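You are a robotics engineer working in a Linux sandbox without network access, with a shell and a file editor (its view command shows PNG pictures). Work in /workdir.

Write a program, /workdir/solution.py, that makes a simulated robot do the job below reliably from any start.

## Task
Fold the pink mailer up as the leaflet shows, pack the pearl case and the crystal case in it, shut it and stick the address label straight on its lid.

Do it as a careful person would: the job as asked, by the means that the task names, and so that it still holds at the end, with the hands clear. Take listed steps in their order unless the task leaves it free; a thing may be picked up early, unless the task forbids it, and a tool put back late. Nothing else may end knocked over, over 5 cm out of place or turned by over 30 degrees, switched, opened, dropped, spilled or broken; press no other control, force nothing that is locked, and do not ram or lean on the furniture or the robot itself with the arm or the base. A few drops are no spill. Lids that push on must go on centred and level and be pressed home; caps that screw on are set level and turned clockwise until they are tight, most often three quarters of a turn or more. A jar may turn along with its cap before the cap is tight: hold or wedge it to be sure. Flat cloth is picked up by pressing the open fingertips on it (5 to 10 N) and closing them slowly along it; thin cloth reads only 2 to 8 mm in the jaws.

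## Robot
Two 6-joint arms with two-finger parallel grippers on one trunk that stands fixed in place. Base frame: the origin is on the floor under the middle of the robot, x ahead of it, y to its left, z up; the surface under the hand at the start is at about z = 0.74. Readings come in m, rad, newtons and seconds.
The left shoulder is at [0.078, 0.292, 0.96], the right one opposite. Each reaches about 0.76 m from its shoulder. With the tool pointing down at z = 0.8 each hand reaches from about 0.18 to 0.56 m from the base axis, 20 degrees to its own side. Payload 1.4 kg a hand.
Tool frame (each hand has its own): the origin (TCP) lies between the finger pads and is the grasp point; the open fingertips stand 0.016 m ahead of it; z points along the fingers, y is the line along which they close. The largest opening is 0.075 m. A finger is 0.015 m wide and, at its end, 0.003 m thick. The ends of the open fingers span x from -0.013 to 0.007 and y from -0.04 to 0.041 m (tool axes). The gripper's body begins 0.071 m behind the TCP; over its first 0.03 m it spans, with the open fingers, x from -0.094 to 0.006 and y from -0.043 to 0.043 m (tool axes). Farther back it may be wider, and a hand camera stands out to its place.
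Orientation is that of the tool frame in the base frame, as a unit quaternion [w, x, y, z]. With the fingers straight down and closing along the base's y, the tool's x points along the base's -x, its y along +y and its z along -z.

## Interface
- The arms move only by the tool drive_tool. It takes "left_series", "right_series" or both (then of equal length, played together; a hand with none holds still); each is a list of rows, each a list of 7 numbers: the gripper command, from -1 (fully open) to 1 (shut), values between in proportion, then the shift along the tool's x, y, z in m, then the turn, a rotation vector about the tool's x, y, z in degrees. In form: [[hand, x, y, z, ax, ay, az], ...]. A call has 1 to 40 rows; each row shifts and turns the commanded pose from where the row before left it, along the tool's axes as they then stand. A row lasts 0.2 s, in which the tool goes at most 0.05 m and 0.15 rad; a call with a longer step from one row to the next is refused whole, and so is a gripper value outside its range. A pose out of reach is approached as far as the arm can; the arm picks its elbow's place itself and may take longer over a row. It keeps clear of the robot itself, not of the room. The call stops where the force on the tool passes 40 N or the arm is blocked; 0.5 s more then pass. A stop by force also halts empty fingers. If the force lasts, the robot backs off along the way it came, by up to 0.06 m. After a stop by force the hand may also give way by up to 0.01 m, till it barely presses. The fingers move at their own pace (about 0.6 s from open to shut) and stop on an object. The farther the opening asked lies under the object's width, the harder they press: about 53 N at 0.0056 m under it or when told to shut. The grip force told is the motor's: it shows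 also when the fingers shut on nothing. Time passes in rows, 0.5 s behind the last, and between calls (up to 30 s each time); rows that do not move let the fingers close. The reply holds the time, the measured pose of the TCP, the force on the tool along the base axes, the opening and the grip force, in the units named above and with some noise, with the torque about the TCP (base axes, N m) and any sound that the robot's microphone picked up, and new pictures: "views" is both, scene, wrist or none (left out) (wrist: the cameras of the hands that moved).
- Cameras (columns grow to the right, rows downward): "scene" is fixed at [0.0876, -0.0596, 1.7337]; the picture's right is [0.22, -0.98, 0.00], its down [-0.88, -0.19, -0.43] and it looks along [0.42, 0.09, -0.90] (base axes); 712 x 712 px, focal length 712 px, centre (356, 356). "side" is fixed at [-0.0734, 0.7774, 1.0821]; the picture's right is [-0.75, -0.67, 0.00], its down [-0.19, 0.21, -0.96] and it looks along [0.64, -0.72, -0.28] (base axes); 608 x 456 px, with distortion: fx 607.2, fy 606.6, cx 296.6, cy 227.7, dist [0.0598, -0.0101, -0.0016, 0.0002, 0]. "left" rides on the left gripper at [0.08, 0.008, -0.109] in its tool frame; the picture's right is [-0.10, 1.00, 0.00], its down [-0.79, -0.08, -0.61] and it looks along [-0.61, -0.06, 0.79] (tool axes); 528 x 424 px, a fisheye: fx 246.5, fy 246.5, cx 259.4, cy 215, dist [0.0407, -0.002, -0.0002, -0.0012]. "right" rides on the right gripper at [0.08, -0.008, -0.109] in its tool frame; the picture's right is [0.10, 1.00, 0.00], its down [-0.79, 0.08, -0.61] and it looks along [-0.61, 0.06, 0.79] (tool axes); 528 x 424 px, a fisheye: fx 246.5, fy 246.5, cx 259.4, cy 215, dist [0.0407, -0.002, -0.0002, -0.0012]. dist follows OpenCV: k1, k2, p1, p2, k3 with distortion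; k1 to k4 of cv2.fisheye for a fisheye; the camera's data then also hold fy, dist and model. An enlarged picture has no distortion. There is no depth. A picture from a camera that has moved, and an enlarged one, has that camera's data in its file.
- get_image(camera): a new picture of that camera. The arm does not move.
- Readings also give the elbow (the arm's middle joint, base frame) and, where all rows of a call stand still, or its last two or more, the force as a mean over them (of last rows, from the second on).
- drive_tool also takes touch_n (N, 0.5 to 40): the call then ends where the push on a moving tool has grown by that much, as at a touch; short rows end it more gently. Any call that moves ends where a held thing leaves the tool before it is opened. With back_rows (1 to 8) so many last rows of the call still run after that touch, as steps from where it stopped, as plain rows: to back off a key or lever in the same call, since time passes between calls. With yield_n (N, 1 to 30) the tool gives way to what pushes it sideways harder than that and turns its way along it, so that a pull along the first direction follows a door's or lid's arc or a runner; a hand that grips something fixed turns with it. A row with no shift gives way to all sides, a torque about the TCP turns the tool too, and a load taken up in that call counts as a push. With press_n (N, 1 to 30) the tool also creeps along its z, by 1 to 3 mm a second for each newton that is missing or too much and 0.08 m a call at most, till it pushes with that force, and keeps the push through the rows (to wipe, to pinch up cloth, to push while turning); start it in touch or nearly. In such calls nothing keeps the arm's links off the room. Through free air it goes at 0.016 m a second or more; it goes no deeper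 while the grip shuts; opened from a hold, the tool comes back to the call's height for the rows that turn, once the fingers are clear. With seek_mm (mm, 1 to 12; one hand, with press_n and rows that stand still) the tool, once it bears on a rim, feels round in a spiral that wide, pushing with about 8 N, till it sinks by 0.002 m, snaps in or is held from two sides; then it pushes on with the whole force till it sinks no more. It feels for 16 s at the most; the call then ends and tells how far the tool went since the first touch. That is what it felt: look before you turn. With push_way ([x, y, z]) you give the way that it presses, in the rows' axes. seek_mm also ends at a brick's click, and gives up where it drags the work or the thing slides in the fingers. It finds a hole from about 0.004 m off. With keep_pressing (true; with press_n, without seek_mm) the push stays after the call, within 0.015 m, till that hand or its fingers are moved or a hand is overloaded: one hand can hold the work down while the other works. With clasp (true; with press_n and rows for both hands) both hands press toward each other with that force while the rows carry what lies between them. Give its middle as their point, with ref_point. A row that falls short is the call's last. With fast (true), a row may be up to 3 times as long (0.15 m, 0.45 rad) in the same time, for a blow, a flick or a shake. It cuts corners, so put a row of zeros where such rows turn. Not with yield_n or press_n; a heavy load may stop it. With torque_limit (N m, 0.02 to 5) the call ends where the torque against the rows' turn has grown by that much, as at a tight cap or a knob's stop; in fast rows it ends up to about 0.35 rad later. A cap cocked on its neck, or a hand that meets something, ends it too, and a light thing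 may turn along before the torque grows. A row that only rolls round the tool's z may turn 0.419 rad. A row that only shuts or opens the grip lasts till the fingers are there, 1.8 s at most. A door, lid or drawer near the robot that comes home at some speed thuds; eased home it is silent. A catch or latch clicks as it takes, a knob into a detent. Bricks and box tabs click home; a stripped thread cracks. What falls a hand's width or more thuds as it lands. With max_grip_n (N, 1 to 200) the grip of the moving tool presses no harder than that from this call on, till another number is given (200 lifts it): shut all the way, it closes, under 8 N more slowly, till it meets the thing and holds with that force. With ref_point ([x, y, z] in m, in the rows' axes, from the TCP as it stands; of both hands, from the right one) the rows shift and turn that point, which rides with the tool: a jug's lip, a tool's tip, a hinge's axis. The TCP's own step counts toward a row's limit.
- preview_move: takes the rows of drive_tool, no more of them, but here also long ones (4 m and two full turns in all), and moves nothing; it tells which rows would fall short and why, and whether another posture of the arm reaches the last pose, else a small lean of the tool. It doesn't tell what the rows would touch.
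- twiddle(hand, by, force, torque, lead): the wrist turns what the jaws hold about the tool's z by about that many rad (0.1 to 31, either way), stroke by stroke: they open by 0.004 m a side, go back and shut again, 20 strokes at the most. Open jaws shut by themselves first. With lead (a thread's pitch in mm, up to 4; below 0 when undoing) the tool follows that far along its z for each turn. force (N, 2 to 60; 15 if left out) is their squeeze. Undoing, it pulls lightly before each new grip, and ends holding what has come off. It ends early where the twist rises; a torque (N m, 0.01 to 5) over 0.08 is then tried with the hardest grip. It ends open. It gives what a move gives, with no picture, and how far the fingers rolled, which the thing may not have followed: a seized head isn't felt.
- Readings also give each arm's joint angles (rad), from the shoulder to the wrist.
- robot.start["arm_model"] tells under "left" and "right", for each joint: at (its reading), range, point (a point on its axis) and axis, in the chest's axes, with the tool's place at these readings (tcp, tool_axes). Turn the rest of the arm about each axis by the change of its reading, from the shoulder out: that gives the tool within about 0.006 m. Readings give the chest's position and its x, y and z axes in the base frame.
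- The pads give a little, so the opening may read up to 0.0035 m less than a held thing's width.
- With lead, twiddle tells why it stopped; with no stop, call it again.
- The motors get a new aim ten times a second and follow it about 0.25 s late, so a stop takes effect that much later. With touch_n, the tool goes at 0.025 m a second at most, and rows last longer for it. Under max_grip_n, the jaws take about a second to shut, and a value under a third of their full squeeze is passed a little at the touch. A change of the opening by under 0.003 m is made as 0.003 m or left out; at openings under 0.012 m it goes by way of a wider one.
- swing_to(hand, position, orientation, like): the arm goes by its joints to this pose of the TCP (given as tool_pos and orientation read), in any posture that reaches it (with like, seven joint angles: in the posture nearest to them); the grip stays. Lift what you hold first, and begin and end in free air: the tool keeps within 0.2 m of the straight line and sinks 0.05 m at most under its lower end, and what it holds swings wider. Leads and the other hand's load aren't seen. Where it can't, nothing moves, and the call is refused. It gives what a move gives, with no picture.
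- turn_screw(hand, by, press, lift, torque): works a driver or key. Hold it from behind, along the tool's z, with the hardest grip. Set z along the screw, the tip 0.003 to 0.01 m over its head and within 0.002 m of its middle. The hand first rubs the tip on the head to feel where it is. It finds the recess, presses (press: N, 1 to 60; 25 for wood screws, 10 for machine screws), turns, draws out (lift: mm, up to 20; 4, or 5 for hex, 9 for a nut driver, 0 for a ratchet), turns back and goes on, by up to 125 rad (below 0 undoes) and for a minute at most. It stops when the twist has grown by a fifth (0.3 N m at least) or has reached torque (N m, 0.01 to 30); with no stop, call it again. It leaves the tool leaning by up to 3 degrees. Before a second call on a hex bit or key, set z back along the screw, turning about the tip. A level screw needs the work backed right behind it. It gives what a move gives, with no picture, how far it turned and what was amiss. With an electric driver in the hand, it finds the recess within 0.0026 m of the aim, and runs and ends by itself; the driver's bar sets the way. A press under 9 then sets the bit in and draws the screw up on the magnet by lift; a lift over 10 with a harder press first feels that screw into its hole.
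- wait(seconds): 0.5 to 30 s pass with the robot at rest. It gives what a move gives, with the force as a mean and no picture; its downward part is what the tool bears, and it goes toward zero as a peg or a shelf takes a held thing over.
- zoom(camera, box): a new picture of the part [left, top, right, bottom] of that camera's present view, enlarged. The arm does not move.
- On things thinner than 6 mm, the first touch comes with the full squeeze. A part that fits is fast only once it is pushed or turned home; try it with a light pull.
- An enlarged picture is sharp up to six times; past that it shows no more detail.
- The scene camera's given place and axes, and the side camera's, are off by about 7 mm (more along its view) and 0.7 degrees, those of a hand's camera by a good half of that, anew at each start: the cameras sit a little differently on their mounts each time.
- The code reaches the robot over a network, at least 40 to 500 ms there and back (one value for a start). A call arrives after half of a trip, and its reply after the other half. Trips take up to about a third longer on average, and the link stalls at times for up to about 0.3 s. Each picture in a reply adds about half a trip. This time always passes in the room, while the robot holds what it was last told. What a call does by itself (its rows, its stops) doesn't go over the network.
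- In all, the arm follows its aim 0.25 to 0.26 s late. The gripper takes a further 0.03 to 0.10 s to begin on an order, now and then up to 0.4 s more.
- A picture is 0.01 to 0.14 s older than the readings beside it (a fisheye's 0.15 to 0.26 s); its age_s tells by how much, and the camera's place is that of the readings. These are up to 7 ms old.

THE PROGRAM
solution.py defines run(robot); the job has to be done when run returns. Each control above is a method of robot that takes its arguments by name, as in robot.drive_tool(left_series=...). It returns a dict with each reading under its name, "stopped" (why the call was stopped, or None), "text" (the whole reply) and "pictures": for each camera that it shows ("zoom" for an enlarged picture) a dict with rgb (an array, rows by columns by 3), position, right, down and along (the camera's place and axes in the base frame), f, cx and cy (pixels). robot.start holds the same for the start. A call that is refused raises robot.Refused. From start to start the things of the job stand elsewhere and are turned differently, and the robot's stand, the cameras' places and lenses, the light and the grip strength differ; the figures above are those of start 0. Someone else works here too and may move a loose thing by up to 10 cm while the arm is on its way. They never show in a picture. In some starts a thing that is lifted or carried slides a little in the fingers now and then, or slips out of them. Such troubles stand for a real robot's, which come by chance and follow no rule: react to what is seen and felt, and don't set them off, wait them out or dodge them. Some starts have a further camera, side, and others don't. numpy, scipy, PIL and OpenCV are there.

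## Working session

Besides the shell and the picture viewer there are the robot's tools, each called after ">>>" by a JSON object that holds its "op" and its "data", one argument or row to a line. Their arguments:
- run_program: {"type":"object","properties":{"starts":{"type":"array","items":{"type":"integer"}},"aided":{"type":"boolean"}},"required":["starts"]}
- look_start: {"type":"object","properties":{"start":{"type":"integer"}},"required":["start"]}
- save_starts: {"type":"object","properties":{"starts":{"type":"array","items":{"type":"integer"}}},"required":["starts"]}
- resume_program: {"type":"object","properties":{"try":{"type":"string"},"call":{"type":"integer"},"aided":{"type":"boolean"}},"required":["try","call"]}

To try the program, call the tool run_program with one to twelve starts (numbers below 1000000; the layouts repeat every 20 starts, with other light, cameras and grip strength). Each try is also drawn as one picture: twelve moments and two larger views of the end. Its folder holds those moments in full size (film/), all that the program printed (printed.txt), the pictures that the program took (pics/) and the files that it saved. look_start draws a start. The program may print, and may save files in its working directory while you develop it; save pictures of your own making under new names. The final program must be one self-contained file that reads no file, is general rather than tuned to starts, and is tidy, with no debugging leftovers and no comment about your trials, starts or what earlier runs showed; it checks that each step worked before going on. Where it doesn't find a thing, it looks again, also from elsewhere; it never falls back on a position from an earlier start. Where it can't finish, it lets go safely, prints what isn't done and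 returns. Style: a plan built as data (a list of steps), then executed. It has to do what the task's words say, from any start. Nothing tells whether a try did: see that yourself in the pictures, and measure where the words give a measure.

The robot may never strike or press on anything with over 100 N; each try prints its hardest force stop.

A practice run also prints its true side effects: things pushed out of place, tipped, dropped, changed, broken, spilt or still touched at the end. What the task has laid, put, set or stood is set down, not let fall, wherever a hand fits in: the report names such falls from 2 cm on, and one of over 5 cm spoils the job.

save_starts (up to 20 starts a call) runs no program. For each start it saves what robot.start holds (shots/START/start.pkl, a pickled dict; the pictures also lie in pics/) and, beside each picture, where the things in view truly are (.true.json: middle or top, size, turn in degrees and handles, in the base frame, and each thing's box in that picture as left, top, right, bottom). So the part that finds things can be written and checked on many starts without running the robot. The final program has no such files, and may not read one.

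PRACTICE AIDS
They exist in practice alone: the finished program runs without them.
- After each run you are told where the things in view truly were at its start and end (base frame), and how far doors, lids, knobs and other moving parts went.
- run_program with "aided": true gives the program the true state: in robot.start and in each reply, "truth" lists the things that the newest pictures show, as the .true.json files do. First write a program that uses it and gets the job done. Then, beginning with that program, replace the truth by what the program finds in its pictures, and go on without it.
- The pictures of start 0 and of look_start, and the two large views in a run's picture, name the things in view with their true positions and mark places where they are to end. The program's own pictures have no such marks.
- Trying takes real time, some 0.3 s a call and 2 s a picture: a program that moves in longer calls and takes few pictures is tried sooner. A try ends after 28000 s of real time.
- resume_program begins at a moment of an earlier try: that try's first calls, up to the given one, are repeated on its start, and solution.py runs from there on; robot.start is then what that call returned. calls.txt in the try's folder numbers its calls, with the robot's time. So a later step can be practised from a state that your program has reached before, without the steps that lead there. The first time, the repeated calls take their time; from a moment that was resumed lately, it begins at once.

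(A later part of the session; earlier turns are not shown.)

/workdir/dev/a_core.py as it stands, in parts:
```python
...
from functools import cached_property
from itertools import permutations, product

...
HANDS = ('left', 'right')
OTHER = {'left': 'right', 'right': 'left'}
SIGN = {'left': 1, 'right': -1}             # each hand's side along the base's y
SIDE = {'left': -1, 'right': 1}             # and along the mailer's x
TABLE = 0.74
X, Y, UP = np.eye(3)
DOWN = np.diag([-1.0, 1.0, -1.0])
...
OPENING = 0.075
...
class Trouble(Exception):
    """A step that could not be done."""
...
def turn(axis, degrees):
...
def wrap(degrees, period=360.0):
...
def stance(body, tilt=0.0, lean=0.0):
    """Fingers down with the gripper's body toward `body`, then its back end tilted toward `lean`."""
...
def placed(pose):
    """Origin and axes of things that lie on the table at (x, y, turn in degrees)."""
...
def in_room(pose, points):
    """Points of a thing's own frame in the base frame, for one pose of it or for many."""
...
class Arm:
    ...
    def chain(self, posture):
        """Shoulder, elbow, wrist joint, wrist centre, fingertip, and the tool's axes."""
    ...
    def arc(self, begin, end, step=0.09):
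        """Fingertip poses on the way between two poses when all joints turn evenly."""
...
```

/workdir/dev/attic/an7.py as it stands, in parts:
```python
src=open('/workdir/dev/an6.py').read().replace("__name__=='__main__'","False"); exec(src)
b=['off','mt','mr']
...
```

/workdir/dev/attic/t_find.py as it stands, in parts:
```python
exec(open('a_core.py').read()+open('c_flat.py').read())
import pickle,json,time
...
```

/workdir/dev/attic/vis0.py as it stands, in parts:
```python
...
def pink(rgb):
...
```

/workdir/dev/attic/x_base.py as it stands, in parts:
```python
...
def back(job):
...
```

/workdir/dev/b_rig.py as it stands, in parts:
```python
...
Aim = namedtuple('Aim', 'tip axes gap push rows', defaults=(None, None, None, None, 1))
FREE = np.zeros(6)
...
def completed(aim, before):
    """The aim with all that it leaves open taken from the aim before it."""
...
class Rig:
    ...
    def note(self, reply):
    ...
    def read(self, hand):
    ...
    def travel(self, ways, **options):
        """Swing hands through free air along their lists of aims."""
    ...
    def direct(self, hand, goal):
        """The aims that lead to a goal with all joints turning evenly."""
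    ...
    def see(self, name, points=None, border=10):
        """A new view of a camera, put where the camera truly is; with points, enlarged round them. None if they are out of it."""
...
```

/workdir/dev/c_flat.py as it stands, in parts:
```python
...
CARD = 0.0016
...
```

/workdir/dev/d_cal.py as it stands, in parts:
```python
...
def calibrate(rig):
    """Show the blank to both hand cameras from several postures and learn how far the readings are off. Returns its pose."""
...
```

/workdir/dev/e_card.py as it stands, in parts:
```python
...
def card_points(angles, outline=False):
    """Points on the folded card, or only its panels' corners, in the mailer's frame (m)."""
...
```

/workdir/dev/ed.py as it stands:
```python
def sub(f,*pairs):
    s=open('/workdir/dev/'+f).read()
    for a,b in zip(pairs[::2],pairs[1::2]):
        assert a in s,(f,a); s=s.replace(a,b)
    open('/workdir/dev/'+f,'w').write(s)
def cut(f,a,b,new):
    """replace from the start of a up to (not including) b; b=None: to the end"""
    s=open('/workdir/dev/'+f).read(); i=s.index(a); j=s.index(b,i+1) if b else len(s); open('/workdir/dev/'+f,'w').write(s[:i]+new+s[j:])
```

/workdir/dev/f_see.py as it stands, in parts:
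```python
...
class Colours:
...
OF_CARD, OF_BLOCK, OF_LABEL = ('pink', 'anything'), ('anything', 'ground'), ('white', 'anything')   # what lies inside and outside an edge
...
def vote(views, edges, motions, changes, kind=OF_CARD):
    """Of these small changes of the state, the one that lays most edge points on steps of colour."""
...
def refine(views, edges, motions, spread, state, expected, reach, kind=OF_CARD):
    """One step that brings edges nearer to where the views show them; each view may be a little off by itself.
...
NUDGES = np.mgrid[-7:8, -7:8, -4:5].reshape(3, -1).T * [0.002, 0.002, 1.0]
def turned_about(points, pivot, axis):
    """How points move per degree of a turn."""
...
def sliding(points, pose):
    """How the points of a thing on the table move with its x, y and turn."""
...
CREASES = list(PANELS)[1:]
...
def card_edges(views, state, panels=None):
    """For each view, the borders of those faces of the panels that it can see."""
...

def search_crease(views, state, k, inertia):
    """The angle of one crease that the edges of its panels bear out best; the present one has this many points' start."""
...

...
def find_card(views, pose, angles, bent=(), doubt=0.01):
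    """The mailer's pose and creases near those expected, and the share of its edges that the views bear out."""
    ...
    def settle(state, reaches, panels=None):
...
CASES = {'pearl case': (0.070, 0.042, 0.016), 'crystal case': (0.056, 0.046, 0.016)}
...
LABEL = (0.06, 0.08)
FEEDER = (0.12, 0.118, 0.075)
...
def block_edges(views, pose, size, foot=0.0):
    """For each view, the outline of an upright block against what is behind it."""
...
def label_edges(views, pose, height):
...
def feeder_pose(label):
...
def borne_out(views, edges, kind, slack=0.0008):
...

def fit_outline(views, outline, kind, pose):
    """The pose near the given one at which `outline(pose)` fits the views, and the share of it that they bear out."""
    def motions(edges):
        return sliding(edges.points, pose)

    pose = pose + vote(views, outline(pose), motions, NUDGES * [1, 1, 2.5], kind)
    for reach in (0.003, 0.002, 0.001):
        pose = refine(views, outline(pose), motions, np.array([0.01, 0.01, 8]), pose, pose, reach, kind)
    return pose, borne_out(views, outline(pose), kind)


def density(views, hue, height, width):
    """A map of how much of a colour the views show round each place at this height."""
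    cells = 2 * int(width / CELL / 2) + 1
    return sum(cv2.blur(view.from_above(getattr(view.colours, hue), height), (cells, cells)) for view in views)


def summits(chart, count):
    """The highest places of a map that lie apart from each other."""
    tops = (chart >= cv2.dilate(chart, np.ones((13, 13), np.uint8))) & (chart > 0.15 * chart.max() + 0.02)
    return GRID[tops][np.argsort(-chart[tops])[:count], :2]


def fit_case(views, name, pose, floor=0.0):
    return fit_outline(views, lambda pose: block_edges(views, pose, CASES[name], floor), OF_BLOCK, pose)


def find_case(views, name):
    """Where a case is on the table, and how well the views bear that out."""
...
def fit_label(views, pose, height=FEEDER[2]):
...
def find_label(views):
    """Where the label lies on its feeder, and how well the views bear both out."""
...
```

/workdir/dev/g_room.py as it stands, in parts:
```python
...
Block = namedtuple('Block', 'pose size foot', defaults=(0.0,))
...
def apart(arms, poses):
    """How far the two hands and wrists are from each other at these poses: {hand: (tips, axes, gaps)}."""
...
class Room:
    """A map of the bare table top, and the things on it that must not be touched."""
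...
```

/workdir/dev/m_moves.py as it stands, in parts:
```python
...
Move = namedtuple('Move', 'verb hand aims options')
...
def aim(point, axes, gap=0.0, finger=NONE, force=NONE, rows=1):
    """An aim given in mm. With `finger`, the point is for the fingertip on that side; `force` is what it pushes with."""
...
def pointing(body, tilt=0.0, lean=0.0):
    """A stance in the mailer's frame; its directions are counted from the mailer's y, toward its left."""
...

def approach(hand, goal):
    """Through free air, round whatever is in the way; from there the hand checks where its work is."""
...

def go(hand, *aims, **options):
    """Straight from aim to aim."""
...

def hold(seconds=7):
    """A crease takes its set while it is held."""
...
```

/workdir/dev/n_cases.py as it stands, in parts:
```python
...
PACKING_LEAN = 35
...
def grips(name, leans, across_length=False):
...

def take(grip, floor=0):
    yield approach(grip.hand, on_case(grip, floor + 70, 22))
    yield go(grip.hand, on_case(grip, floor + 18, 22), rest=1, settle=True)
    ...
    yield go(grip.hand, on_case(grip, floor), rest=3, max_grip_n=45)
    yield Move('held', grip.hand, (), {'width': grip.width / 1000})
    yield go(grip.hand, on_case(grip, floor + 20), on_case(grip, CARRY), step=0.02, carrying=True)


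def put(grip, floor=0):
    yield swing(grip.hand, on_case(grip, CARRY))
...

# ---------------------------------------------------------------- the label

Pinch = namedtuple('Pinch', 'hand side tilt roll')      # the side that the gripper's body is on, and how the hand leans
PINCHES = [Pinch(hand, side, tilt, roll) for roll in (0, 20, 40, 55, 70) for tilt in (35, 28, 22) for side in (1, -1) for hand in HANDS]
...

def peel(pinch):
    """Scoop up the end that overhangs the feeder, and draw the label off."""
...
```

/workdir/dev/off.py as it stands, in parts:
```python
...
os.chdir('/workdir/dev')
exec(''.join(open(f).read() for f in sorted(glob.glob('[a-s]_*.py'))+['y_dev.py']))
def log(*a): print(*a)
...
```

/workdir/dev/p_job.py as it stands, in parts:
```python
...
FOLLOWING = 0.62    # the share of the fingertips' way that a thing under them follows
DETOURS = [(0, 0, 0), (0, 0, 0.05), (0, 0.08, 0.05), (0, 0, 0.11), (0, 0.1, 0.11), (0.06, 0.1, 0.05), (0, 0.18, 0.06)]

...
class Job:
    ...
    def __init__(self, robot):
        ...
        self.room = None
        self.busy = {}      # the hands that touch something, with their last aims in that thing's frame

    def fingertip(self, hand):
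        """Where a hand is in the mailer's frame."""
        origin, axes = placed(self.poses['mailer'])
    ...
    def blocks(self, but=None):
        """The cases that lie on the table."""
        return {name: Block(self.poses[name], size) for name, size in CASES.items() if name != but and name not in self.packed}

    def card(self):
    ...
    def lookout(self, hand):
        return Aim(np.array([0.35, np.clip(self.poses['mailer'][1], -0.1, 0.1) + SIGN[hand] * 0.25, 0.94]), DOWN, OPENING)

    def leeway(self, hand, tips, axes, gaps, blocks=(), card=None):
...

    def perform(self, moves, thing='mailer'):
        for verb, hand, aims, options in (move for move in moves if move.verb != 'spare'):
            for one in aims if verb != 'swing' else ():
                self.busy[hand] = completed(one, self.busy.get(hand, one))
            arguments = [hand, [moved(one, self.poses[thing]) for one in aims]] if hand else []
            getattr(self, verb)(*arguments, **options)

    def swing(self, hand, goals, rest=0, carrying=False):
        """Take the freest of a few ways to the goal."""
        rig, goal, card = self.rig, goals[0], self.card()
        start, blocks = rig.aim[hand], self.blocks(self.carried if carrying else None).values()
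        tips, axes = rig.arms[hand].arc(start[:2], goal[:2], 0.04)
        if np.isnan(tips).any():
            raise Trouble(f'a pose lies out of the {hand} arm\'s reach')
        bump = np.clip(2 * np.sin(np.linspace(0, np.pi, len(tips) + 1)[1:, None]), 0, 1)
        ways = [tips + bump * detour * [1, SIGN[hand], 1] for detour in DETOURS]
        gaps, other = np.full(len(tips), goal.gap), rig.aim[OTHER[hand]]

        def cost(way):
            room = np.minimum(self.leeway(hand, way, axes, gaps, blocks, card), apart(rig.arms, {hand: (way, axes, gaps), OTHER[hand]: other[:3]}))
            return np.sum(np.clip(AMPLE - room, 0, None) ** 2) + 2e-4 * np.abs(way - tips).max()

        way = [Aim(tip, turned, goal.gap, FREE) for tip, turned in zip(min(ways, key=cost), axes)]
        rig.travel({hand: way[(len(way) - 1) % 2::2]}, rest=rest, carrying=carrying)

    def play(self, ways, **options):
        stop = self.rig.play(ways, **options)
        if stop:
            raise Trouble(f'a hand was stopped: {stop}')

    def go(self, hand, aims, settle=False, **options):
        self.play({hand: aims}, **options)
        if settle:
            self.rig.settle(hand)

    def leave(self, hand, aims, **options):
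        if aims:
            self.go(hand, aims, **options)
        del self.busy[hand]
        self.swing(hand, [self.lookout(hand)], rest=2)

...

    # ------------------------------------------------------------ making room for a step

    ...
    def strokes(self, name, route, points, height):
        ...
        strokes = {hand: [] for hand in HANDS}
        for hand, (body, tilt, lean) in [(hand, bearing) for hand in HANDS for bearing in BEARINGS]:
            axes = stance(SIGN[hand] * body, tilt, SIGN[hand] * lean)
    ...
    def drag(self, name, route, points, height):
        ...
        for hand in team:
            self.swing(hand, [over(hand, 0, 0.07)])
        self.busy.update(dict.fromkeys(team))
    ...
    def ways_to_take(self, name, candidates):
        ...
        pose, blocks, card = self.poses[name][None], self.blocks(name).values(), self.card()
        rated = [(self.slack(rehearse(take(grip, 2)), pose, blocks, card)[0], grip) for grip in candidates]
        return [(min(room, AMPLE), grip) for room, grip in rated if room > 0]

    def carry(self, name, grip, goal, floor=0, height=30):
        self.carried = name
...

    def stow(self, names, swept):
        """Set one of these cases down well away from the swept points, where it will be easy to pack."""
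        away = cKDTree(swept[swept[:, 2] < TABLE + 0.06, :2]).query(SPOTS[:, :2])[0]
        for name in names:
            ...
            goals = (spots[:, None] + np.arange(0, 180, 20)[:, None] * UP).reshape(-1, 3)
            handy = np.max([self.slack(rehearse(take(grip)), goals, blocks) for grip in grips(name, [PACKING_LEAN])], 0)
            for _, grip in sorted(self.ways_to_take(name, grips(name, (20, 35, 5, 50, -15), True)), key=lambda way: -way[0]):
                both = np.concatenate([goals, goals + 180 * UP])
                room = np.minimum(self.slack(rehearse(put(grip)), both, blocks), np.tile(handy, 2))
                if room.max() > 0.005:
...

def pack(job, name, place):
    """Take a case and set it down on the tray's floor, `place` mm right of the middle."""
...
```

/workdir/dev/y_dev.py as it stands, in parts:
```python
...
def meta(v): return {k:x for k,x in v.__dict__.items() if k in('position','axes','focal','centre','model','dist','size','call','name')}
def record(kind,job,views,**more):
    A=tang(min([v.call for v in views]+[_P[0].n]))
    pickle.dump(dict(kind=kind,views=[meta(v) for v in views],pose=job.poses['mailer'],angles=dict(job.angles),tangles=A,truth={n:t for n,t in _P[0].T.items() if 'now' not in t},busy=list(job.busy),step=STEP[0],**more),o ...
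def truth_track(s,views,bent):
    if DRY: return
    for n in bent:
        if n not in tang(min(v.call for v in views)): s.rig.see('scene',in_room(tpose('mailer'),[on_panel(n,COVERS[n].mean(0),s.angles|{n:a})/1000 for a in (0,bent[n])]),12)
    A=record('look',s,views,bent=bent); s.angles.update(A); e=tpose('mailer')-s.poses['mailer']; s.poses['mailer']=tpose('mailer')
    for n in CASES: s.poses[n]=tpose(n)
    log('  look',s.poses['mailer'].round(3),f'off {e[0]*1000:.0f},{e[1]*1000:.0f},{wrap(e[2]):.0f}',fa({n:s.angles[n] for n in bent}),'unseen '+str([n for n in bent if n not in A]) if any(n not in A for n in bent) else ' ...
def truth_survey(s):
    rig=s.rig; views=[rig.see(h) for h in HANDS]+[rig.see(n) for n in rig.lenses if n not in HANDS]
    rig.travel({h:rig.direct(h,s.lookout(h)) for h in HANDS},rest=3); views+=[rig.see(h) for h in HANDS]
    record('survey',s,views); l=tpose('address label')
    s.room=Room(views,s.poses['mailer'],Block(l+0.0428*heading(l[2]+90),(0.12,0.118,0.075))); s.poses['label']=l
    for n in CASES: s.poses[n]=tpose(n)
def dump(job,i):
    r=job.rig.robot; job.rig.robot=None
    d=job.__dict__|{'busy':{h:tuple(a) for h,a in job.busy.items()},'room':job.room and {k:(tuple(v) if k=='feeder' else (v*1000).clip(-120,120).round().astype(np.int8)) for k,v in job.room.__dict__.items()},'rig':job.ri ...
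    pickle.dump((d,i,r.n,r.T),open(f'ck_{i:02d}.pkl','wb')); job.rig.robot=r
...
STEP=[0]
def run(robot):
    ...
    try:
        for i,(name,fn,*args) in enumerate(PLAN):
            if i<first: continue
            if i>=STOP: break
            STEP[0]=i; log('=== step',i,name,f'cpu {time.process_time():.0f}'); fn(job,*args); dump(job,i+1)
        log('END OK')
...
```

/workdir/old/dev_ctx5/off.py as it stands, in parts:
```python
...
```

```bash
cd /workdir/dev; cat > /tmp/e.py <<'E'
import sys; sys.path.insert(0,'/workdir/dev')
from ed import *
# ---- moves
cut('m_moves.py','def approach(hand, goal):','def go(hand','''def approach(hand, goal, by='mailer'):
    """Through free air, round whatever is in the way; from there the hand's camera checks where this thing is."""
    return Move('approach', hand, [goal], {'by': by})


''')
sub('n_cases.py',"""def take(grip, floor=0):
    yield approach(grip.hand, on_case(grip, floor + 70, 22))""","""def take(name, grip, floor=0):
    yield approach(grip.hand, on_case(grip, floor + 70, 22), name)""",
"""    yield Move('held', grip.hand, (), {'width': grip.width / 1000})
    yield go(grip.hand, on_case(grip, floor + 20), on_case(grip, CARRY), step=0.02, carrying=True)""",
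"""    yield held(grip.hand, name, grip.width)
    yield go(grip.hand, on_case(grip, floor + 20), on_case(grip, CARRY), step=0.02)""")
cut('n_cases.py','def put(grip','\n\n# ---------------------------------------------------------------- the label','''def put(name, grip, floor=0):
    yield approach(grip.hand, on_case(grip, CARRY), 'mailer' if floor else None)
    yield go(grip.hand, on_case(grip, floor + 10), step=0.015, rest=1, settle=True)
    yield held(grip.hand, name, grip.width)
    yield go(grip.hand, on_case(grip, floor, rows=2), on_case(grip, floor, force=2), rest=2)
    yield leave(grip.hand, on_case(grip, floor), on_case(grip, floor, 9, rows=4), on_case(grip, floor + 20, 9), on_case(grip, 95, 9), step=0.02)
''')
sub('m_moves.py','def hold(seconds=7):','''def held(hand, name, width):
    """The fingers should now have a thing of this width (mm) between them."""
    return Move('held', hand, (), {'name': name, 'width': width / 1000})


def hold(seconds=7):''')
cut('n_cases.py','def peel(pinch):',None,'''def on_feeder(pinch, along, height, gap=0, rows=1):
    """An aim for the lower fingertip, from the label's overhanging end."""
    return aim((0, along - 500 * LABEL[1], 1000 * FEEDER[2] + height), pinching(pinch, pinch.tilt), gap, -Y, rows=rows)


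def peel(pinch):
    """Scoop up the end that overhangs the feeder, and draw the label off."""
    def at(*how):
        return on_feeder(pinch, *how)

    def scooping(*stages, **options):
        return go(pinch.hand, *[at(8 + 7 * t, -12 + 14 * t, 30 * (1 - t), 2) for t in stages], step=0.005, rest=2, **options)

    yield approach(pinch.hand, at(-25, 30, 30), 'label')
    yield go(pinch.hand, at(-8, -12, 30), rest=1, settle=True)
    yield go(pinch.hand, at(7.5, -12, 30), step=0.005, rest=2)
    yield scooping(0.15, 0.3, 0.45, 0.6)
    yield scooping(0.8, 1, max_grip_n=30)
    yield held(pinch.hand, 'label', 0)
    yield go(pinch.hand, at(19, 15), at(28, 35), at(35, 60), at(35, 90), step=0.005, rest=1)


def stick(pinch):
    """Lay the label down from its far end on, hold it there with the other hand and slip the fingers out."""
    hand, helper, reach = pinch.hand, OTHER[pinch.hand], 59.5

    def at(angle, gap=0, back=0, height=0, rows=1):
        end = np.array([LABEL_AT[0], LABEL_AT[1] + 33, LID_TOP])
        return aim(end + turn(X, -angle) @ (-reach * Y) - back * Y + height * UP, pinching(pinch, 50), gap, -Y, rows=rows)

    def pin(height, force=0, rows=1):
        axes = pointing(SIDE[helper] * 90, 30, -SIDE[helper] * 90)
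        return aim((LABEL_AT[0], LABEL_AT[1] + 14, LID_TOP + height), axes, force=-force * UP, rows=rows)

    yield approach(hand, at(43, height=45))
    yield go(hand, at(43, height=8), rest=1, settle=True)
    yield go(hand, at(40), step=0.005, rest=2)
    yield go(hand, *[at(a) for a in np.linspace(40, 5, 8)], step=0.005, rest=2)
    yield approach(helper, pin(60))
    yield go(helper, pin(6), rest=1)
    yield go(helper, pin(0), pin(0, 5), step=0.005, rest=2)
    yield go(hand, at(5, 10, rows=3), at(5, 10, 12, 1), at(5, 10, 30, 1), step=0.005, rest=1)
    yield leave(hand, at(5, 10, 45, 10), at(5, 10, 45, 60), step=0.01)
    yield leave(helper, pin(0), pin(60))


def smooth(hand):
    """Press the label on all along."""
    def at(along, height, force=0, rows=1):
        return aim((LABEL_AT[0], LABEL_AT[1] + along, LID_TOP + height), pointing(0), 36, force=-force * UP, rows=rows)

    yield approach(hand, at(30, 60))
    for along in (30, 15, 0, -15, -30):
        yield go(hand, at(along, 8), at(along, 0), at(along, 0, 6, 2), Aim(rows=2), at(along, 0), at(along, 8), step=0.01)
    yield leave(hand, at(-30, 60))
''')
# ---- seeing
cut('f_see.py','def fit_outline(','def density(','''def fit_outline(views, outline, kind, pose):
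    """The pose near the given one at which `outline(pose)` fits the views, and the share of it that they bear out."""
    def motions(edges):
        return sliding(edges.points, pose)

    pose = pose + vote(views, outline(pose), motions, NUDGES * [1, 1, 2.5], kind)
    for reach in (0.003, 0.002, 0.001):
        pose = refine(views, outline(pose), motions, np.array([0.01, 0.01, 8]), pose, pose, reach, kind)
    return pose, borne_out(views, outline(pose), kind)


def seeming_shift(view, edges, kind, pivot):
    """How far from where they are expected one view shows these edges, at the pivot, and the share that it then bears out."""
    def shifted(state):
        return [edges._replace(points=pivot + (edges.points - pivot) @ turn(UP, state[2]).T + state[[0, 1, 3]])]

    def motions(seen):
        return np.stack(np.broadcast_arrays(X, Y, turned_about(seen.points, pivot, UP), UP), 1)

    view.doubt, state = 0.0, np.zeros(4)
    if borne_out([view], [edges], kind, 0.002) < 0.5:
        state[:3] = vote([view], [edges], motions, NUDGES, kind)
    for reach in (0.003, 0.002, 0.0012):
        state = refine([view], shifted(state), motions, np.array([0.003, 0.003, 1.0, 0.0015]), state, 0 * state, reach, kind)
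    return state[[0, 1, 3]], borne_out([view], shifted(state), kind)


''')
# ---- job
sub('p_job.py',"""        self.busy = {}      # the hands that touch something, with their last aims in that thing's frame
""","""        self.busy = {}      # the hands that touch something, with their last aims in that thing's frame
        self.carried = {}   # what each hand carries
        self.pinch = None
""",
"""        \"\"\"The cases that lie on the table.\"\"\"
        return {name: Block(self.poses[name], size) for name, size in CASES.items() if name != but and name not in self.packed}""",
"""        \"\"\"The cases that lie on the table.\"\"\"
        return {name: Block(self.poses[name], size) for name, size in CASES.items()
                if name not in (but, *self.packed, *self.carried.values())}""",
"SIGN[hand] * 0.25, 0.94]), DOWN, OPENING)","SIGN[hand] * 0.25, 0.94]), DOWN,\n                   0.0 if hand in self.carried else OPENING)",
"DETOURS = [","POSTS = [(0.35, 0.25, 0), (0.30, 0.42, 70), (0.44, 0.17, 0), (0.30, 0.17, -50)]    # where the left hand looks round from: x, y, body\nDETOURS = [")
cut('p_job.py','    def perform(self','    # ------------------------------------------------------------ making room','''    def perform(self, moves, thing='mailer'):
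        for verb, hand, aims, options in (move for move in moves if move.verb != 'spare'):
            for one in aims:
                self.busy[hand] = completed(one, self.busy.get(hand, one))
            arguments = [hand, [moved(one, self.poses[thing]) for one in aims]] if hand else []
            getattr(self, verb)(*arguments, **options)

    def swing(self, hand, goal, rest=0):
        """Take the freest of a few ways to the goal."""
        rig, card, blocks = self.rig, self.card(), self.blocks().values()
        self.busy.pop(hand, None)
        rig.correct(hand, -rig.arms[hand].shift)
        tips, axes = rig.arms[hand].arc(rig.aim[hand][:2], goal[:2], 0.04)
        if np.isnan(tips).any():
            raise Trouble(f'a pose lies out of the {hand} arm\\'s reach')
        bump = np.clip(2 * np.sin(np.linspace(0, np.pi, len(tips) + 1)[1:, None]), 0, 1)
        ways = [tips + bump * detour * [1, SIGN[hand], 1] for detour in DETOURS]
        gaps, other = np.full(len(tips), goal.gap), rig.aim[OTHER[hand]]

        def cost(way):
            room = np.minimum(self.leeway(hand, way, axes, gaps, blocks, card), apart(rig.arms, {hand: (way, axes, gaps), OTHER[hand]: other[:3]}))
            return np.sum(np.clip(AMPLE - room, 0, None) ** 2) + 2e-4 * np.abs(way - tips).max()

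        way = [Aim(tip, turned, goal.gap, FREE) for tip, turned in zip(min(ways, key=cost), axes)]
        rig.travel({hand: way[(len(way) - 1) % 2::2]}, rest=rest, carrying=hand in self.carried)

    def approach(self, hand, aims, by):
        self.swing(hand, aims[0], rest=2)
        if by:
            self.glance(hand, by)

    def play(self, ways, **options):
        stop = self.rig.play(ways, carrying=bool(self.carried.keys() & ways.keys()), **options)
        if stop:
            raise Trouble(f'a hand was stopped: {stop}')

    def go(self, hand, aims, settle=False, **options):
        self.play({hand: aims}, **options)
        if settle:
            self.rig.settle(hand)

    def leave(self, hand, aims, **options):
        self.carried.pop(hand, None)
        if aims:
            self.go(hand, aims, **options)
        self.swing(hand, self.lookout(hand), rest=2)

    def hold(self, seconds):
        self.rig.note(self.rig.robot.wait(seconds=seconds))

    def holds(self, hand, width):
        return abs(self.rig.gap(hand) + 0.002 - width) < 0.005

    def held(self, hand, _, name, width):
        if not self.holds(hand, width):
            raise Trouble(f'the {name} is not in the fingers')
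        self.carried[hand] = name

    def recover(self):
        """Let go of whatever the hands touch, and draw them back."""
        for hand in sorted(self.busy, key=lambda hand: self.rig.gap(hand), reverse=True):
            self.carried.pop(hand, None)
            now = self.rig.aim[hand]
            gap = min(max(self.rig.gap(hand), now.gap) + 0.012, OPENING)
            clear = now.tip + 0.045 * UP - 0.035 * now.axes[:, 2]
            self.rig.play({hand: [Aim(push=FREE), Aim(gap=gap, rows=3), Aim(clear)]}, step=0.015, max_grip_n=200)
            self.leave(hand, [])

    # ------------------------------------------------------------ looking

    def glance(self, hand, name):
        """Check from close by that a thing is still in its place, and learn how far the hand is off there."""
        view, pose, tip = self.rig.see(hand), self.poses[name], self.rig.aim[hand].tip
        if name == 'mailer':
            edges, kind = card_edges([view], np.r_[pose, [self.angles[crease] for crease in CREASES]]), OF_CARD
        elif name == 'label':
            edges, kind = label_edges([view], pose, FEEDER[2]), OF_LABEL
        else:
            edges, kind = block_edges([view], pose, CASES[name]), OF_BLOCK
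        shift, share = seeming_shift(view, edges[0], kind, tip)
        log_glance(self, hand, name, view, shift, share)
        if share < 0.35 or np.linalg.norm(shift) > 0.008:
            raise Trouble(f'the {name} is not where it was')
        self.rig.correct(hand, -shift)

    def close_views(self):
        """What the free hands' cameras and the fixed ones show of the mailer."""
        free = [hand for hand in HANDS if hand not in self.busy]
        for hand in free:
            if np.linalg.norm(self.rig.aim[hand].tip - self.lookout(hand).tip) > 0.05:
                self.swing(hand, self.lookout(hand), rest=2)
        points = in_room(self.poses['mailer'], card_points(self.angles, True))
        return [view for view in [self.rig.see(hand) for hand in free] + [self.rig.see(name, points, 20) for name in self.rig.fixed] if view]

    def look_round(self):
        """More and more views of the whole table, from one post after another."""
        free, views = [hand for hand in HANDS if hand not in self.busy], []
        for x, y, body in POSTS:
            posts = {hand: self.lookout(hand)._replace(tip=np.array([x, SIGN[hand] * y, 0.98]), axes=stance(SIGN[hand] * body)) for hand in free}
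            self.rig.travel({hand: self.rig.direct(hand, post) for hand, post in posts.items()}, rest=2)
            views += [self.rig.see(name) for name in (*free, *self.rig.fixed)]
            yield views

    def look(self, bent=None):
        """Find the mailer anew; `bent` tells which creases should have changed, and to what."""
        bent, before, pose = bent or {}, dict(self.angles), self.poses['mailer']
        raised = [name for name in CREASES if name in bent or abs(before[name]) > 4]
        self.angles.update(bent)
        for views in chain([self.close_views()], self.look_round()):
            fits = [find_card(views[-6:], pose, self.angles, bent)]
            if fits[0][2] < 0.68:
                fits += [find_card(views[-6:], start, before, raised) for start in (pose, pink_middle(views, pose, before))]
            found, angles, share = max(fits, key=lambda fit: fit[2])
            log_look(self, views[-6:], bent, found, angles, share)
            if share > 0.58:
                self.poses['mailer'], self.angles = found, angles
                return views
        raise Trouble('the mailer is not to be seen')

    def locate(self, *names, least=1):
        """Find cases or the label anew, from at least so many posts."""
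        missing = set(names)
        for count, views in enumerate(self.look_round(), 1):
            for name in sorted(missing) if count >= least else ():
                pose, share = find_label(views) if name == 'label' else find_case(views, name)
                log_locate(self, views, name, pose, share)
                if share > (0.7 if count < len(POSTS) else 0.5):
                    self.poses[name] = pose
                    missing.remove(name)
            if not missing:
                return views
        raise Trouble(f'the {missing.pop()} is not to be seen')

''')
sub('p_job.py',"self.swing(hand, [over(hand, 0, 0.07)])","self.swing(hand, over(hand, 0, 0.07))",
"rehearse(take(grip, 2))","rehearse(take(name, grip, 2))","rehearse(take(grip))","rehearse(take(name, grip))","rehearse(put(grip))","rehearse(put(name, grip))",
"for hand, (body, tilt, lean) in [(hand, bearing) for hand in HANDS for bearing in BEARINGS]:","for hand, (body, tilt, lean) in product(set(HANDS) - set(self.carried), BEARINGS):",
"""        away = cKDTree(swept""","""        self.locate(*names)
        away = cKDTree(swept""")
cut('p_job.py','    def carry(self','    def stow(','''    def carry(self, name, grip, goal, floor=0):
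        """Take a case to the goal, or back to where it was if it cannot be set down there."""
        start = self.poses[name]
        try:
            self.perform(take(name, grip), name)
            self.poses[name] = goal
            self.perform(put(name, grip, floor), name)
        except Trouble:
            if grip.hand in self.carried and self.holds(grip.hand, grip.width / 1000):
                self.poses[name] = start
                self.play({grip.hand: [Aim(np.r_[self.rig.aim[grip.hand].tip[:2], TABLE + CARRY / 1000], push=FREE)]})
                self.perform(put(name, grip), name)
            self.carried.clear()
            raise

''')
cut('p_job.py','def pack(job',None,'''# ---------------------------------------------------------------- the steps; each one checks that it has worked

def measure(job):
    job.poses['mailer'] = calibrate(job.rig)


def survey(job):
    views = job.locate('label', *CASES, least=3)
    job.room = Room(views, job.poses['mailer'], Block(feeder_pose(job.poses['label']), FEEDER))
    job.look()


def bend(job, wanted, moves, *arguments):
    """Make the moves unless the creases are at the wanted angles already: {crease: (least, usual, most)}."""
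    def amiss():
        return [name for name, (least, _, most) in wanted.items() if not least <= job.angles[name] <= most]

    if amiss():
        job.make_room(moves(job, *arguments))
        job.perform(moves(job, *arguments))
        job.look({name: usual for name, (_, usual, _) in wanted.items()})
    for name in amiss():
        raise Trouble(f'the {name} stands at {job.angles[name]:.0f} degrees')


def pack(job, name, place):
    """Take a case and set it down on the tray's floor, `place` mm right of the middle."""
    def in_tray(grip):
        return np.r_[in_room(job.poses['mailer'], [(place / 1000, 0.004, 0)])[0, :2], job.poses['mailer'][2] + 90 - grip.body]

    def ways():
        job.make_room([go('left', *[aim((place, 4, z), pointing(0, PACKING_LEAN, 180), 55) for z in (7, CARRY)])])
        job.locate(name)
        rated = [(min(room, job.slack(rehearse(put(name, grip, 1.6)), in_tray(grip)[None])[0]), grip)
                 for room, grip in job.ways_to_take(name, grips(name, [PACKING_LEAN]))]
        log('  pack', name, rated)
        return [way for way in rated if way[0] > 0]

    for _ in range(3):
        for _, grip in sorted(ways())[-1:]:
            job.carry(name, grip, in_tray(grip), 1.6)
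            job.packed.add(name)
            views = job.look()
            log_case(job, views, name, fit_case(views, name, job.poses[name], CARD))
            return
        job.stow([name], job.card().data)
    raise Trouble(f'no hand can take the {name} to the mailer')


def peel_label(job):
    job.locate('label')
    job.room.feeder = Block(feeder_pose(job.poses['label']), FEEDER)
    for pinch in PINCHES:
        if job.slack(rehearse(peel(pinch)), job.poses['label'][None])[0] > -0.002 and job.rating(rehearse(stick(pinch)), STATIONS).max() > 0.005:
            log('  pinch', pinch)
            job.pinch = pinch
            job.make_room(stick(pinch))
            return job.perform(peel(pinch), 'label')
    raise Trouble('no hand can reach the label')


def stick_label(job):
    job.perform(stick(job.pinch))
    job.look()


def smooth_label(job):
    job.make_room(smooth('left'))
    job.perform(smooth('left'))
    views = job.look()
    pose = np.r_[in_room(job.poses['mailer'], [np.r_[LABEL_AT, 0] / 1000])[0, :2], job.poses['mailer'][2]]
    log_case(job, views, 'label', fit_label(views, pose, LID_TOP / 1000))


# ---------------------------------------------------------------- the plan

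def locked(hand):
    return {f'{hand} outer': (86, 90, 95), f'{hand} top': (80, 90, 100), f'{hand} inner': (80, 90, 100), 'back': (80, 89.4, 95)}


PLAN = [('measure the arms against the mailer', measure),
        ('look round', survey),
        *[(f'loosen the {h} inner wall', bend, {f'{h} inner': (13, 19, 180)}, flip, h, f'{h} inner', 0, 0, 50) for h in HANDS],
        *[step for h in HANDS for step in (
            (f'lift the {h} back ear', bend, {f'{h} back ear': (6.5, 10, 180)}, flip, h, f'{h} back ear', 72, 0, 33),
            (f'fold the {h} back ear', bend, {f'{h} back ear': (88, 98, 125)}, sweep, h, f'{h} back ear', 74, 0, 25, 163,
             (-SIDE[h] * 45, -20), pointing(0, 15, SIDE[h] * 90), 1.2))],
        ('lift the front wall', bend, {'front': (6, 9, 180)}, flip, 'left', 'front', -60, -90, 32),
        ('raise the front wall', bend, {'front': (78, 87, 95)}, sweep, 'left', 'front', -60, -90, 12, 150, (50, 12), pointing(0, 20, -90), 3.5),
        *[(f'fold the {h} front ear', bend, {f'{h} front ear': (86, 98, 135)}, fold_front_ear, h) for h in HANDS[::-1]],
        ('lift the back wall', bend, {'back': (22, 32, 95)}, lift_back),
        ('lock the left side wall', bend, locked('left'), lock_left),
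        ('lock the right side wall', bend, locked('right'), lock_right),
        ('pack the crystal case', pack, 'crystal case', 30),
        ('pack the pearl case', pack, 'pearl case', -30),
        *[(f'fold the {h} wing', bend, {f'{h} wing': (83, 91, 100)}, fold_wing, h) for h in HANDS[::-1]],
        ('fold the tuck flap', bend, {'tuck': (52, 62, 130)}, fold_tuck),
        ('shut the lid', bend, {'lid': (85, 90, 95)}, shut),
        ('peel the label off its feeder', peel_label),
        ('lay the label on the lid', stick_label),
        ('press the label on', smooth_label)]
TRIES = 4


def attempt(job, name, step, *arguments):
    """Carry a step out, afresh after each trouble. Returns whether it is done."""
    for count in range(TRIES):
        try:
            if count and job.room:
                job.look()
            step(job, *arguments)
            return True
        except Trouble as trouble:
            print(f'{name}: {trouble}')
            log('  TROUBLE', trouble)
            job.recover()
    return False
''')
sub('a_core.py','from itertools import permutations, product','from itertools import chain, permutations, product')
sub('f_see.py','def search_crease(','''def pink_middle(views, pose, angles):
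    """The pose that puts the card's middle where the views agree on most pink."""
    points = card_points(angles)
    spots = summits(density(views, 'pink', np.median(points[:, 2]), 0.15), 1)
    return pose + np.r_[spots[0] - in_room(pose, points).mean(0)[:2], 0] if len(spots) else pose


def search_crease(''')
# ---- dev harness
cut('y_dev.py','def record(kind','def dump(job','''def record(kind,job,views,**more):
    A=tang(min([v.call for v in views]+[_P[0].n]))
    pickle.dump(dict(kind=kind,views=[meta(v) for v in views],pose=job.poses['mailer'],angles=dict(job.angles),tangles=A,truth={n:t for n,t in _P[0].T.items() if 'now' not in t},busy=list(job.busy),step=STEP[0],**more),open('looks.pkl','ab')); return A
def terr(n,p,per=360):
    n={'label':'address label'}.get(n,n)
    if n not in _P[0].T or p is None: return '?'
    e=p-tpose(n); return f'{e[0]*1000:.0f},{e[1]*1000:.0f},{wrap(e[2],per):.1f}'
def log_look(s,views,bent,pose,A,q):
    T=record('look',s,views,bent=bent); d=pose-s.poses['mailer']
    log('  look',f'{pose[0]*1000:.0f},{pose[1]*1000:.0f},{pose[2]:.0f} d{d[0]*1000:.0f},{d[1]*1000:.0f},{d[2]:.0f} e{terr("mailer",pose)} q{q:.2f}',' '.join(f"{short(n)}={A[n]:.0f}"+(f"/{T[n]:.0f}" if abs(A[n]-T.get(n,A[n]))>2.5 else '') for n in A if n in bent or abs(A[n]-T.get(n,A[n]))>4 or abs(A[n]-s.angles[n])>6))
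def log_glance(s,h,name,view,shift,q):
    record('glance',s,[view],name=name,at=s.poses[name],tip=s.rig.aim[h].tip)
    log('  g'+h[0].upper(),','.join(f'{x:.1f}' for x in placed(s.poses[name])[1].T@shift*1000),f'q{q:.2f}')
def log_locate(s,views,name,pose,q):
    record('locate',s,views,name=name); log('  at',name[:5],f'n{len(views)} e{terr(name,pose,360 if name=="label" else 180)} q{q:.2f}')
def log_case(s,views,name,fit):
    record('case',s,views,name=name,at=s.poses[name]); o,a=placed(s.poses['mailer']); p=a.T@(placed(fit[0])[0]-o)*1000
    log('  in',name[:5],f'{p[0]:.0f},{p[1]:.0f},{wrap(fit[0][2]-s.poses["mailer"][2],180):.1f} e{terr(name,fit[0],180)} q{fit[1]:.2f}')
''')
sub('y_dev.py',"fn(job,*args); dump(job,i+1)","ok=attempt(job,name,fn,*args)\n            if not ok: log('GIVEN UP'); return\n            dump(job,i+1)",
"for i,(name,fn,*args) in enumerate(PLAN):","for i,(name,fn,*args) in enumerate(PLAN):")
s=open('/workdir/dev/y_dev.py').read(); s=s.replace("'lenses':{k:v.__dict__|{'rgb':None} for","'lenses':{k:{a:b for a,b in v.__dict__.items() if a!='colours'}|{'rgb':None} for"); open('/workdir/dev/y_dev.py','w').write(s)
sub('dry',"G['Job'].held=lambda *a,**k:0; G['Job'].track=lambda *a,**k:0; G['Job'].glance=lambda *a,**k:0;","G['Job'].holds=lambda *a,**k:1; G['Job'].look=look; G['Job'].locate=G['Job'].glance=G['log_case']=G['fit_case']=G['fit_label']=lambda *a,**k:0;",
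"src=open(","def look(s,bent=None): s.angles.update(bent or {}); return s.close_views()\nsrc=open(",
"        elif '  stow ' in l:","        elif 'TROUBLE' in l: out.append(f'T{st}('+l.split('TROUBLE')[1][:50]+')')\n        elif '  pinch' in l: out.append('P'+re.sub('[^-0-9,]|^.*?=','',l).replace(',,',',')+l.split(\"'\")[1][0])\n        elif '  stow ' in l:","import sys,os,","import re,sys,os,")
E
python3 /tmp/e.py; git -C /workdir status >/dev/null 2>&1 || (cd /workdir/dev; git init -q . 2>/dev/null); ./bld; ./dry 15 3
```

```text
built 116502
peel the label off its feeder: no hand can reach the label
peel the label off its feeder: no hand can reach the label
peel the label off its feeder: no hand can reach the label
peel the label off its feeder: no hand can reach the label
15 2:34,2,-90r14 3:30,0,-90r14 5:32,0,-90r14 6:30,0,-90r14 7:32,0,-90r14 8:34,0,-90r14 9:38,0,-90r14 T21( no hand can reach the label) T21( no hand can reach the label) T21( no hand can reach the label) T21( no hand can reach the label) 29s ok
peel the label off its feeder: no hand can reach the label
peel the label off its feeder: no hand can reach the label
peel the label off its feeder: no hand can reach the label
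peel the label off its feeder: no hand can reach the label
3 2:34,2,-90r14 2:34,2,-90r14 3:30,0,-90r14 5:32,0,-90r14 6:30,0,-90r14 8:34,0,-90r14 9:38,0,-90r14 T21( no hand can reach the label) T21( no hand can reach the label) T21( no hand can reach the label) T21( no hand can reach the label) 32s ok
```

```bash
cd /workdir/dev; git add -A >/dev/null; git -c user.name=a -c user.email=a@b commit -qm wip; cat > t1.py <<'E'
exec(open('/workdir/dev/off.py').read())
SHUT=dict.fromkeys(CREASES,90.0)
for L in range(20):
    job=shot(L); job.angles=SHUT; out=[]
    for p in PINCHES:
        s=job.slack(rehearse(peel(p)), job.poses['label'][None])[0]
        if s>-0.006: out.append(f"{p.hand[0]}{p.side:+d}/{p.tilt}/{p.roll}:{s*1000:.0f}")
    print(L,job.poses['label'],' '.join(out[:12]))
for p in PINCHES:
    if p.tilt==35:
        r=job.rating(rehearse(stick(p)), STATIONS); print(p,round(r.max()*1000),STATIONS[r.argmax()],(r>0).sum())
E
python3 t1.py
```

```text
0 [   0.505   -0.27  -115.   ] r+1/35/0:-2 r+1/28/0:-4 r+1/35/20:-3 r+1/28/20:-4 r+1/35/40:-4 r+1/28/40:-5 r+1/35/55:-5 r+1/35/70:-6
1 [  0.53   -0.431 -93.   ] r+1/35/0:-2 r-1/35/0:-2 r+1/28/0:-4 r-1/28/0:-4 r+1/35/20:-3 r-1/35/20:-3 r+1/28/20:-4 r-1/28/20:-4 r-1/35/40:-4 r-1/28/40:-5 r-1/35/55:-5 r-1/35/70:-6
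2 [   0.141   -0.522 -166.   ] 
3 [  0.522  -0.228 -98.   ] r+1/35/0:-2 r-1/35/0:-2 r+1/28/0:-4 r-1/28/0:-4 r+1/35/20:-3 r+1/28/20:-4 r+1/35/40:-4 l-1/35/40:-4 r+1/28/40:-5 r+1/35/55:-5 l-1/35/55:-5 r+1/35/70:-6
4 [  0.241  -0.32  -83.   ] 
5 [   0.394   -0.329 -105.   ] r+1/35/0:-2 r-1/35/0:-2 r+1/28/0:-4 r-1/28/0:-4 r+1/35/20:-3 r-1/35/20:-3 r+1/28/20:-4 r-1/28/20:-4 r+1/35/40:-4 r+1/28/40:-5 l-1/35/55:-5 l-1/35/70:-6
6 [   0.536   -0.3   -114.   ] r+1/35/0:-2 r-1/35/0:-2 r+1/28/0:-4 r-1/28/0:-4 r+1/35/20:-3 r+1/28/20:-4 r+1/35/40:-4 r+1/28/40:-5 r+1/35/55:-5 r+1/35/70:-6
7 [  0.459  -0.461 -64.   ] r-1/35/0:-2 r-1/28/0:-4 r-1/35/20:-3 r-1/28/20:-4 r-1/35/40:-4 r-1/28/40:-5 r-1/35/55:-5 r-1/35/70:-6
8 [  0.568  -0.261 -61.   ] r+1/35/0:-2 r-1/35/0:-2 r+1/28/0:-4 r-1/28/0:-4 r-1/35/20:-3 r-1/28/20:-4 r-1/35/40:-4 r-1/28/40:-5 r-1/35/55:-5 l-1/35/70:-6 r-1/35/70:-6
9 [  0.314  -0.338 -90.   ] r-1/35/0:-2 r+1/28/0:-4 r-1/28/0:-4 r-1/28/20:-4 r-1/28/40:-5 l-1/35/70:-6
10 [  0.294  -0.4   -73.   ] r-1/28/0:-4
11 [  0.338  -0.295 -78.   ] r+1/35/0:-2 r-1/35/0:-2 r+1/28/0:-4 r-1/28/0:-4 r-1/35/20:-3 r-1/28/20:-4 l-1/35/40:-4 r-1/35/40:-4 l-1/28/40:-5 r-1/28/40:-5 l-1/35/55:-5 l-1/35/70:-6
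12 [  0.37   -0.357 -61.   ] r-1/35/0:-2 r-1/28/0:-4 r-1/35/20:-3 r-1/28/20:-4 r-1/35/40:-4 r-1/28/40:-5 l-1/35/70:-6
13 [  0.549  -0.457 -71.   ] r-1/35/0:-2 r-1/28/0:-4 r-1/35/20:-3 r-1/28/20:-4 r-1/35/40:-4 r-1/28/40:-5 r-1/35/55:-5 r-1/35/70:-6
14 [   0.436   -0.363 -103.   ] r+1/35/0:-2 r-1/35/0:-2 r+1/28/0:-4 r-1/28/0:-4 r+1/35/20:-3 r-1/35/20:-3 r+1/28/20:-4 r-1/28/20:-4 r+1/35/40:-4 r+1/28/40:-5
15 [  0.562  -0.215 -54.   ] r+1/35/0:-3 r-1/35/0:-2 r+1/28/0:-4 r-1/28/0:-4 r-1/35/20:-3 r-1/28/20:-4 r-1/35/40:-4 r-1/28/40:-5 l-1/35/55:-5 r-1/35/55:-5 l-1/35/70:-6 r-1/35/70:-6
16 [   0.444   -0.391 -112.   ] r+1/35/0:-2 r-1/35/0:-2 r+1/28/0:-4 r-1/28/0:-4 r+1/35/20:-3 r-1/35/20:-3 r+1/28/20:-4 r-1/28/20:-4 r+1/35/40:-4 r+1/28/40:-5 r+1/35/55:-5
17 [  0.384  -0.335 -86.   ] r+1/35/0:-2 r-1/35/0:-2 r+1/28/0:-4 r-1/28/0:-4 r+1/35/20:-3 r-1/35/20:-3 r+1/28/20:-4 r-1/28/20:-4 r-1/35/40:-4 r-1/28/40:-5 l-1/35/55:-5 l-1/35/70:-6
18 [   0.497   -0.24  -108.   ] r+1/35/0:-2 r-1/35/0:-5 r+1/28/0:-4 r-1/28/0:-4 r+1/35/20:-3 r+1/28/20:-4 r+1/35/40:-4 l-1/35/40:-4 r+1/28/40:-5 r+1/35/55:-5 l-1/35/55:-5 r+1/35/70:-6
19 [  0.447  -0.309 -88.   ] r+1/35/0:-2 r-1/35/0:-2 r+1/28/0:-4 r-1/28/0:-4 r+1/35/20:-3 r-1/35/20:-3 r+1/28/20:-4 r-1/28/20:-4 r-1/35/40:-4 r-1/28/40:-5 l-1/35/55:-5 l-1/35/70:-6
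Pinch(hand='left', side=1, tilt=35, roll=0) 14 [   0.4    -0.14 -138.  ] 527
Pinch(hand='right', side=1, tilt=35, roll=0) 14 [  0.37  -0.06 -48.  ] 1332
Pinch(hand='left', side=-1, tilt=35, roll=0) 14 [   0.39   -0.14 -138.  ] 1318
Pinch(hand='right', side=-1, tilt=35, roll=0) 14 [  0.38  -0.14 -48.  ] 598
Pinch(hand='left', side=1, tilt=35, roll=20) 14 [   0.4    0.1 -114. ] 313
Pinch(hand='right', side=1, tilt=35, roll=20) 14 [  0.36  -0.08 -48.  ] 1449
Pinch(hand='left', side=-1, tilt=35, roll=20) 14 [   0.38   -0.14 -138.  ] 1563
Pinch(hand='right', side=-1, tilt=35, roll=20) 14 [  0.39  -0.1  -66.  ] 390
Pinch(hand='left', side=1, tilt=35, roll=40) 14 [   0.42   -0.14 -138.  ] 145
Pinch(hand='right', side=1, tilt=35, roll=40) 14 [  0.34   0.   -48.  ] 1183
Pinch(hand='left', side=-1, tilt=35, roll=40) 14 [   0.35   -0.14 -138.  ] 1412
Pinch(hand='right', side=-1, tilt=35, roll=40) 14 [  0.4  -0.1 -48. ] 173
Pinch(hand='left', side=1, tilt=35, roll=55) 6 [   0.44   -0.04 -138.  ] 17
Pinch(hand='right', side=1, tilt=35, roll=55) 14 [  0.31   0.04 -48.  ] 930
Pinch(hand='left', side=-1, tilt=35, roll=55) 14 [   0.32   -0.14 -138.  ] 1202
Pinch(hand='right', side=-1, tilt=35, roll=55) 14 [  0.43  -0.12 -54.  ] 44
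Pinch(hand='left', side=1, tilt=35, roll=70) -4 [   0.44    0.1  -138.  ] 0
Pinch(hand='right', side=1, tilt=35, roll=70) 14 [  0.29   0.1  -48.  ] 622
Pinch(hand='left', side=-1, tilt=35, roll=70) 14 [   0.31   -0.14 -132.  ] 882
Pinch(hand='right', side=-1, tilt=35, roll=70) 14 [  0.43  -0.12 -48.  ] 8bash: git: command not found
bash: git: command not found
```

```bash
cd /workdir/dev; cat > t1.py <<'E'
exec(open('/workdir/dev/off.py').read())
for L in (2,4,10,9):
    job=shot(L); f=job.room.feeder; job.room.feeder=Block(f.pose,np.array(f.size)-[0.02,0.02,0.012]); print(L,job.poses['label'])
    for side in (1,-1):
      for tilt in (15,22,28,35,50,65,80):
        out=[]
        for roll in (-40,-20,0,20,40,55,70,80,90):
            s=max(job.slack(rehearse(peel(Pinch(h,side,tilt,roll))), job.poses['label'][None])[0] for h in ('right',))
            out.append(f'{max(s,-0.099)*1000:4.0f}')
        print(side,tilt,''.join(out))
E
python3 t1.py
```

```text
2 [   0.141   -0.522 -166.   ]
1 15  -13 -20 -13  -9 -14 -99 -99 -99 -99
1 22  -19 -25 -19 -19 -35 -99 -99 -99 -99
1 28  -22 -31 -25 -27 -57 -99 -99 -99 -99
1 35  -23 -39 -33 -35 -90 -99 -99 -99 -99
1 50  -29 -47 -54 -99 -99 -99 -99 -99 -86
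1 65  -35 -44 -99 -99 -99 -99 -72 -49 -75
1 80  -66 -66 -99 -99 -99 -64 -60 -58 -65
-1 15   -2  -7 -12 -17 -99 -99 -99 -99 -99
-1 22   -9 -17 -19 -23 -99 -99 -99 -99 -99
-1 28  -15 -24 -25 -29 -99 -99 -99 -99 -99
-1 35  -21 -32 -33 -37 -99 -99 -99 -99 -99
-1 50  -29 -46 -72 -99 -99 -99 -99 -89 -99
-1 65  -47 -54 -99 -99 -99 -99 -45 -75 -99
-1 80  -66 -99 -99 -99 -79 -58 -50 -71 -99
4 [  0.241  -0.32  -83.   ]
1 15  -49 -44 -31 -66 -99 -99 -99 -99 -99
1 22  -52 -50 -42 -99 -99 -99 -99 -99 -99
1 28  -55 -55 -49 -99 -99 -99 -99 -99 -99
1 35  -57 -60 -70 -99 -99 -99 -99 -99 -99
1 50  -62 -60 -99 -99 -99 -99 -99 -85 -99
1 65  -75 -60 -99 -99 -79 -62 -63 -64 -99
1 80  -79 -79 -99 -77 -76 -58 -57 -58 -99
-1 15  -28 -27 -29 -31 -37 -99 -99 -99 -99
-1 22  -36 -35 -37 -39 -79 -99 -99 -99 -99
-1 28  -42 -42 -41 -49 -99 -99 -99 -99 -99
-1 35  -49 -52 -48 -68 -99 -99 -99 -99 -99
-1 50  -52 -59 -61 -99 -99 -99 -99 -98 -68
-1 65  -49 -61 -60 -99 -99 -89 -68 -76 -74
-1 80  -66 -66 -77 -76 -77 -81 -77 -81 -64
10 [  0.294  -0.4   -73.   ]
1 15  -17 -15 -99 -99 -99 -99 -99 -99 -99
1 22  -25 -29 -99 -99 -99 -99 -99 -99 -99
1 28  -44 -41 -99 -99 -99 -99 -99 -99 -99
1 35  -66 -57 -99 -99 -99 -99 -99 -99 -99
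1 50  -99 -99 -99 -99 -99 -99 -99 -99 -99
1 65  -99 -99 -99 -99 -77 -71 -99 -99 -99
1 80  -99 -99 -99 -51 -38 -85 -99 -99 -99
-1 15    2   2   2   1  -3 -12 -12 -19 -99
-1 22    5   5   5  -2  -9 -37 -29 -28 -99
-1 28    8   8  -1 -10 -28 -58 -47 -36 -99
-1 35   11  11  -7 -20 -48 -99 -66 -44 -99
-1 50   15   4 -10 -34 -99 -99 -99 -62 -79
-1 65  -13 -28 -37 -54 -99 -99 -99 -99 -51
-1 80  -71 -37 -67 -99 -99 -99 -99 -99 -61
9 [  0.314  -0.338 -90.   ]
1 15    2   2   2   1 -98 -99 -99 -99 -99
1 22    5   5   5   5 -99 -99 -99 -99 -99
1 28    8   8   8  -7 -99 -99 -99 -99 -99
1 35    2   2 -12 -26 -99 -99 -99 -99 -99
1 50  -24 -35 -74 -86 -99 -99 -99 -99 -99
1 65  -46 -99 -99 -99 -99 -99 -52 -85 -99
1 80  -66 -99 -99 -99 -99 -58 -54 -82 -99
-1 15    2   2   2   1   0 -90 -99 -99 -99
-1 22    5   5   5   5   4 -99 -99 -99 -99
-1 28    8   8   8   6  -1 -99 -99 -99 -99
-1 35    1   2   3 -13 -18 -99 -99 -99 -99
-1 50  -11 -17 -38 -73 -75 -99 -99 -99 -99
-1 65  -27 -33 -99 -99 -99 -99 -97 -39 -99
-1 80  -65 -66 -99 -99 -99 -99 -56 -45 -99
```

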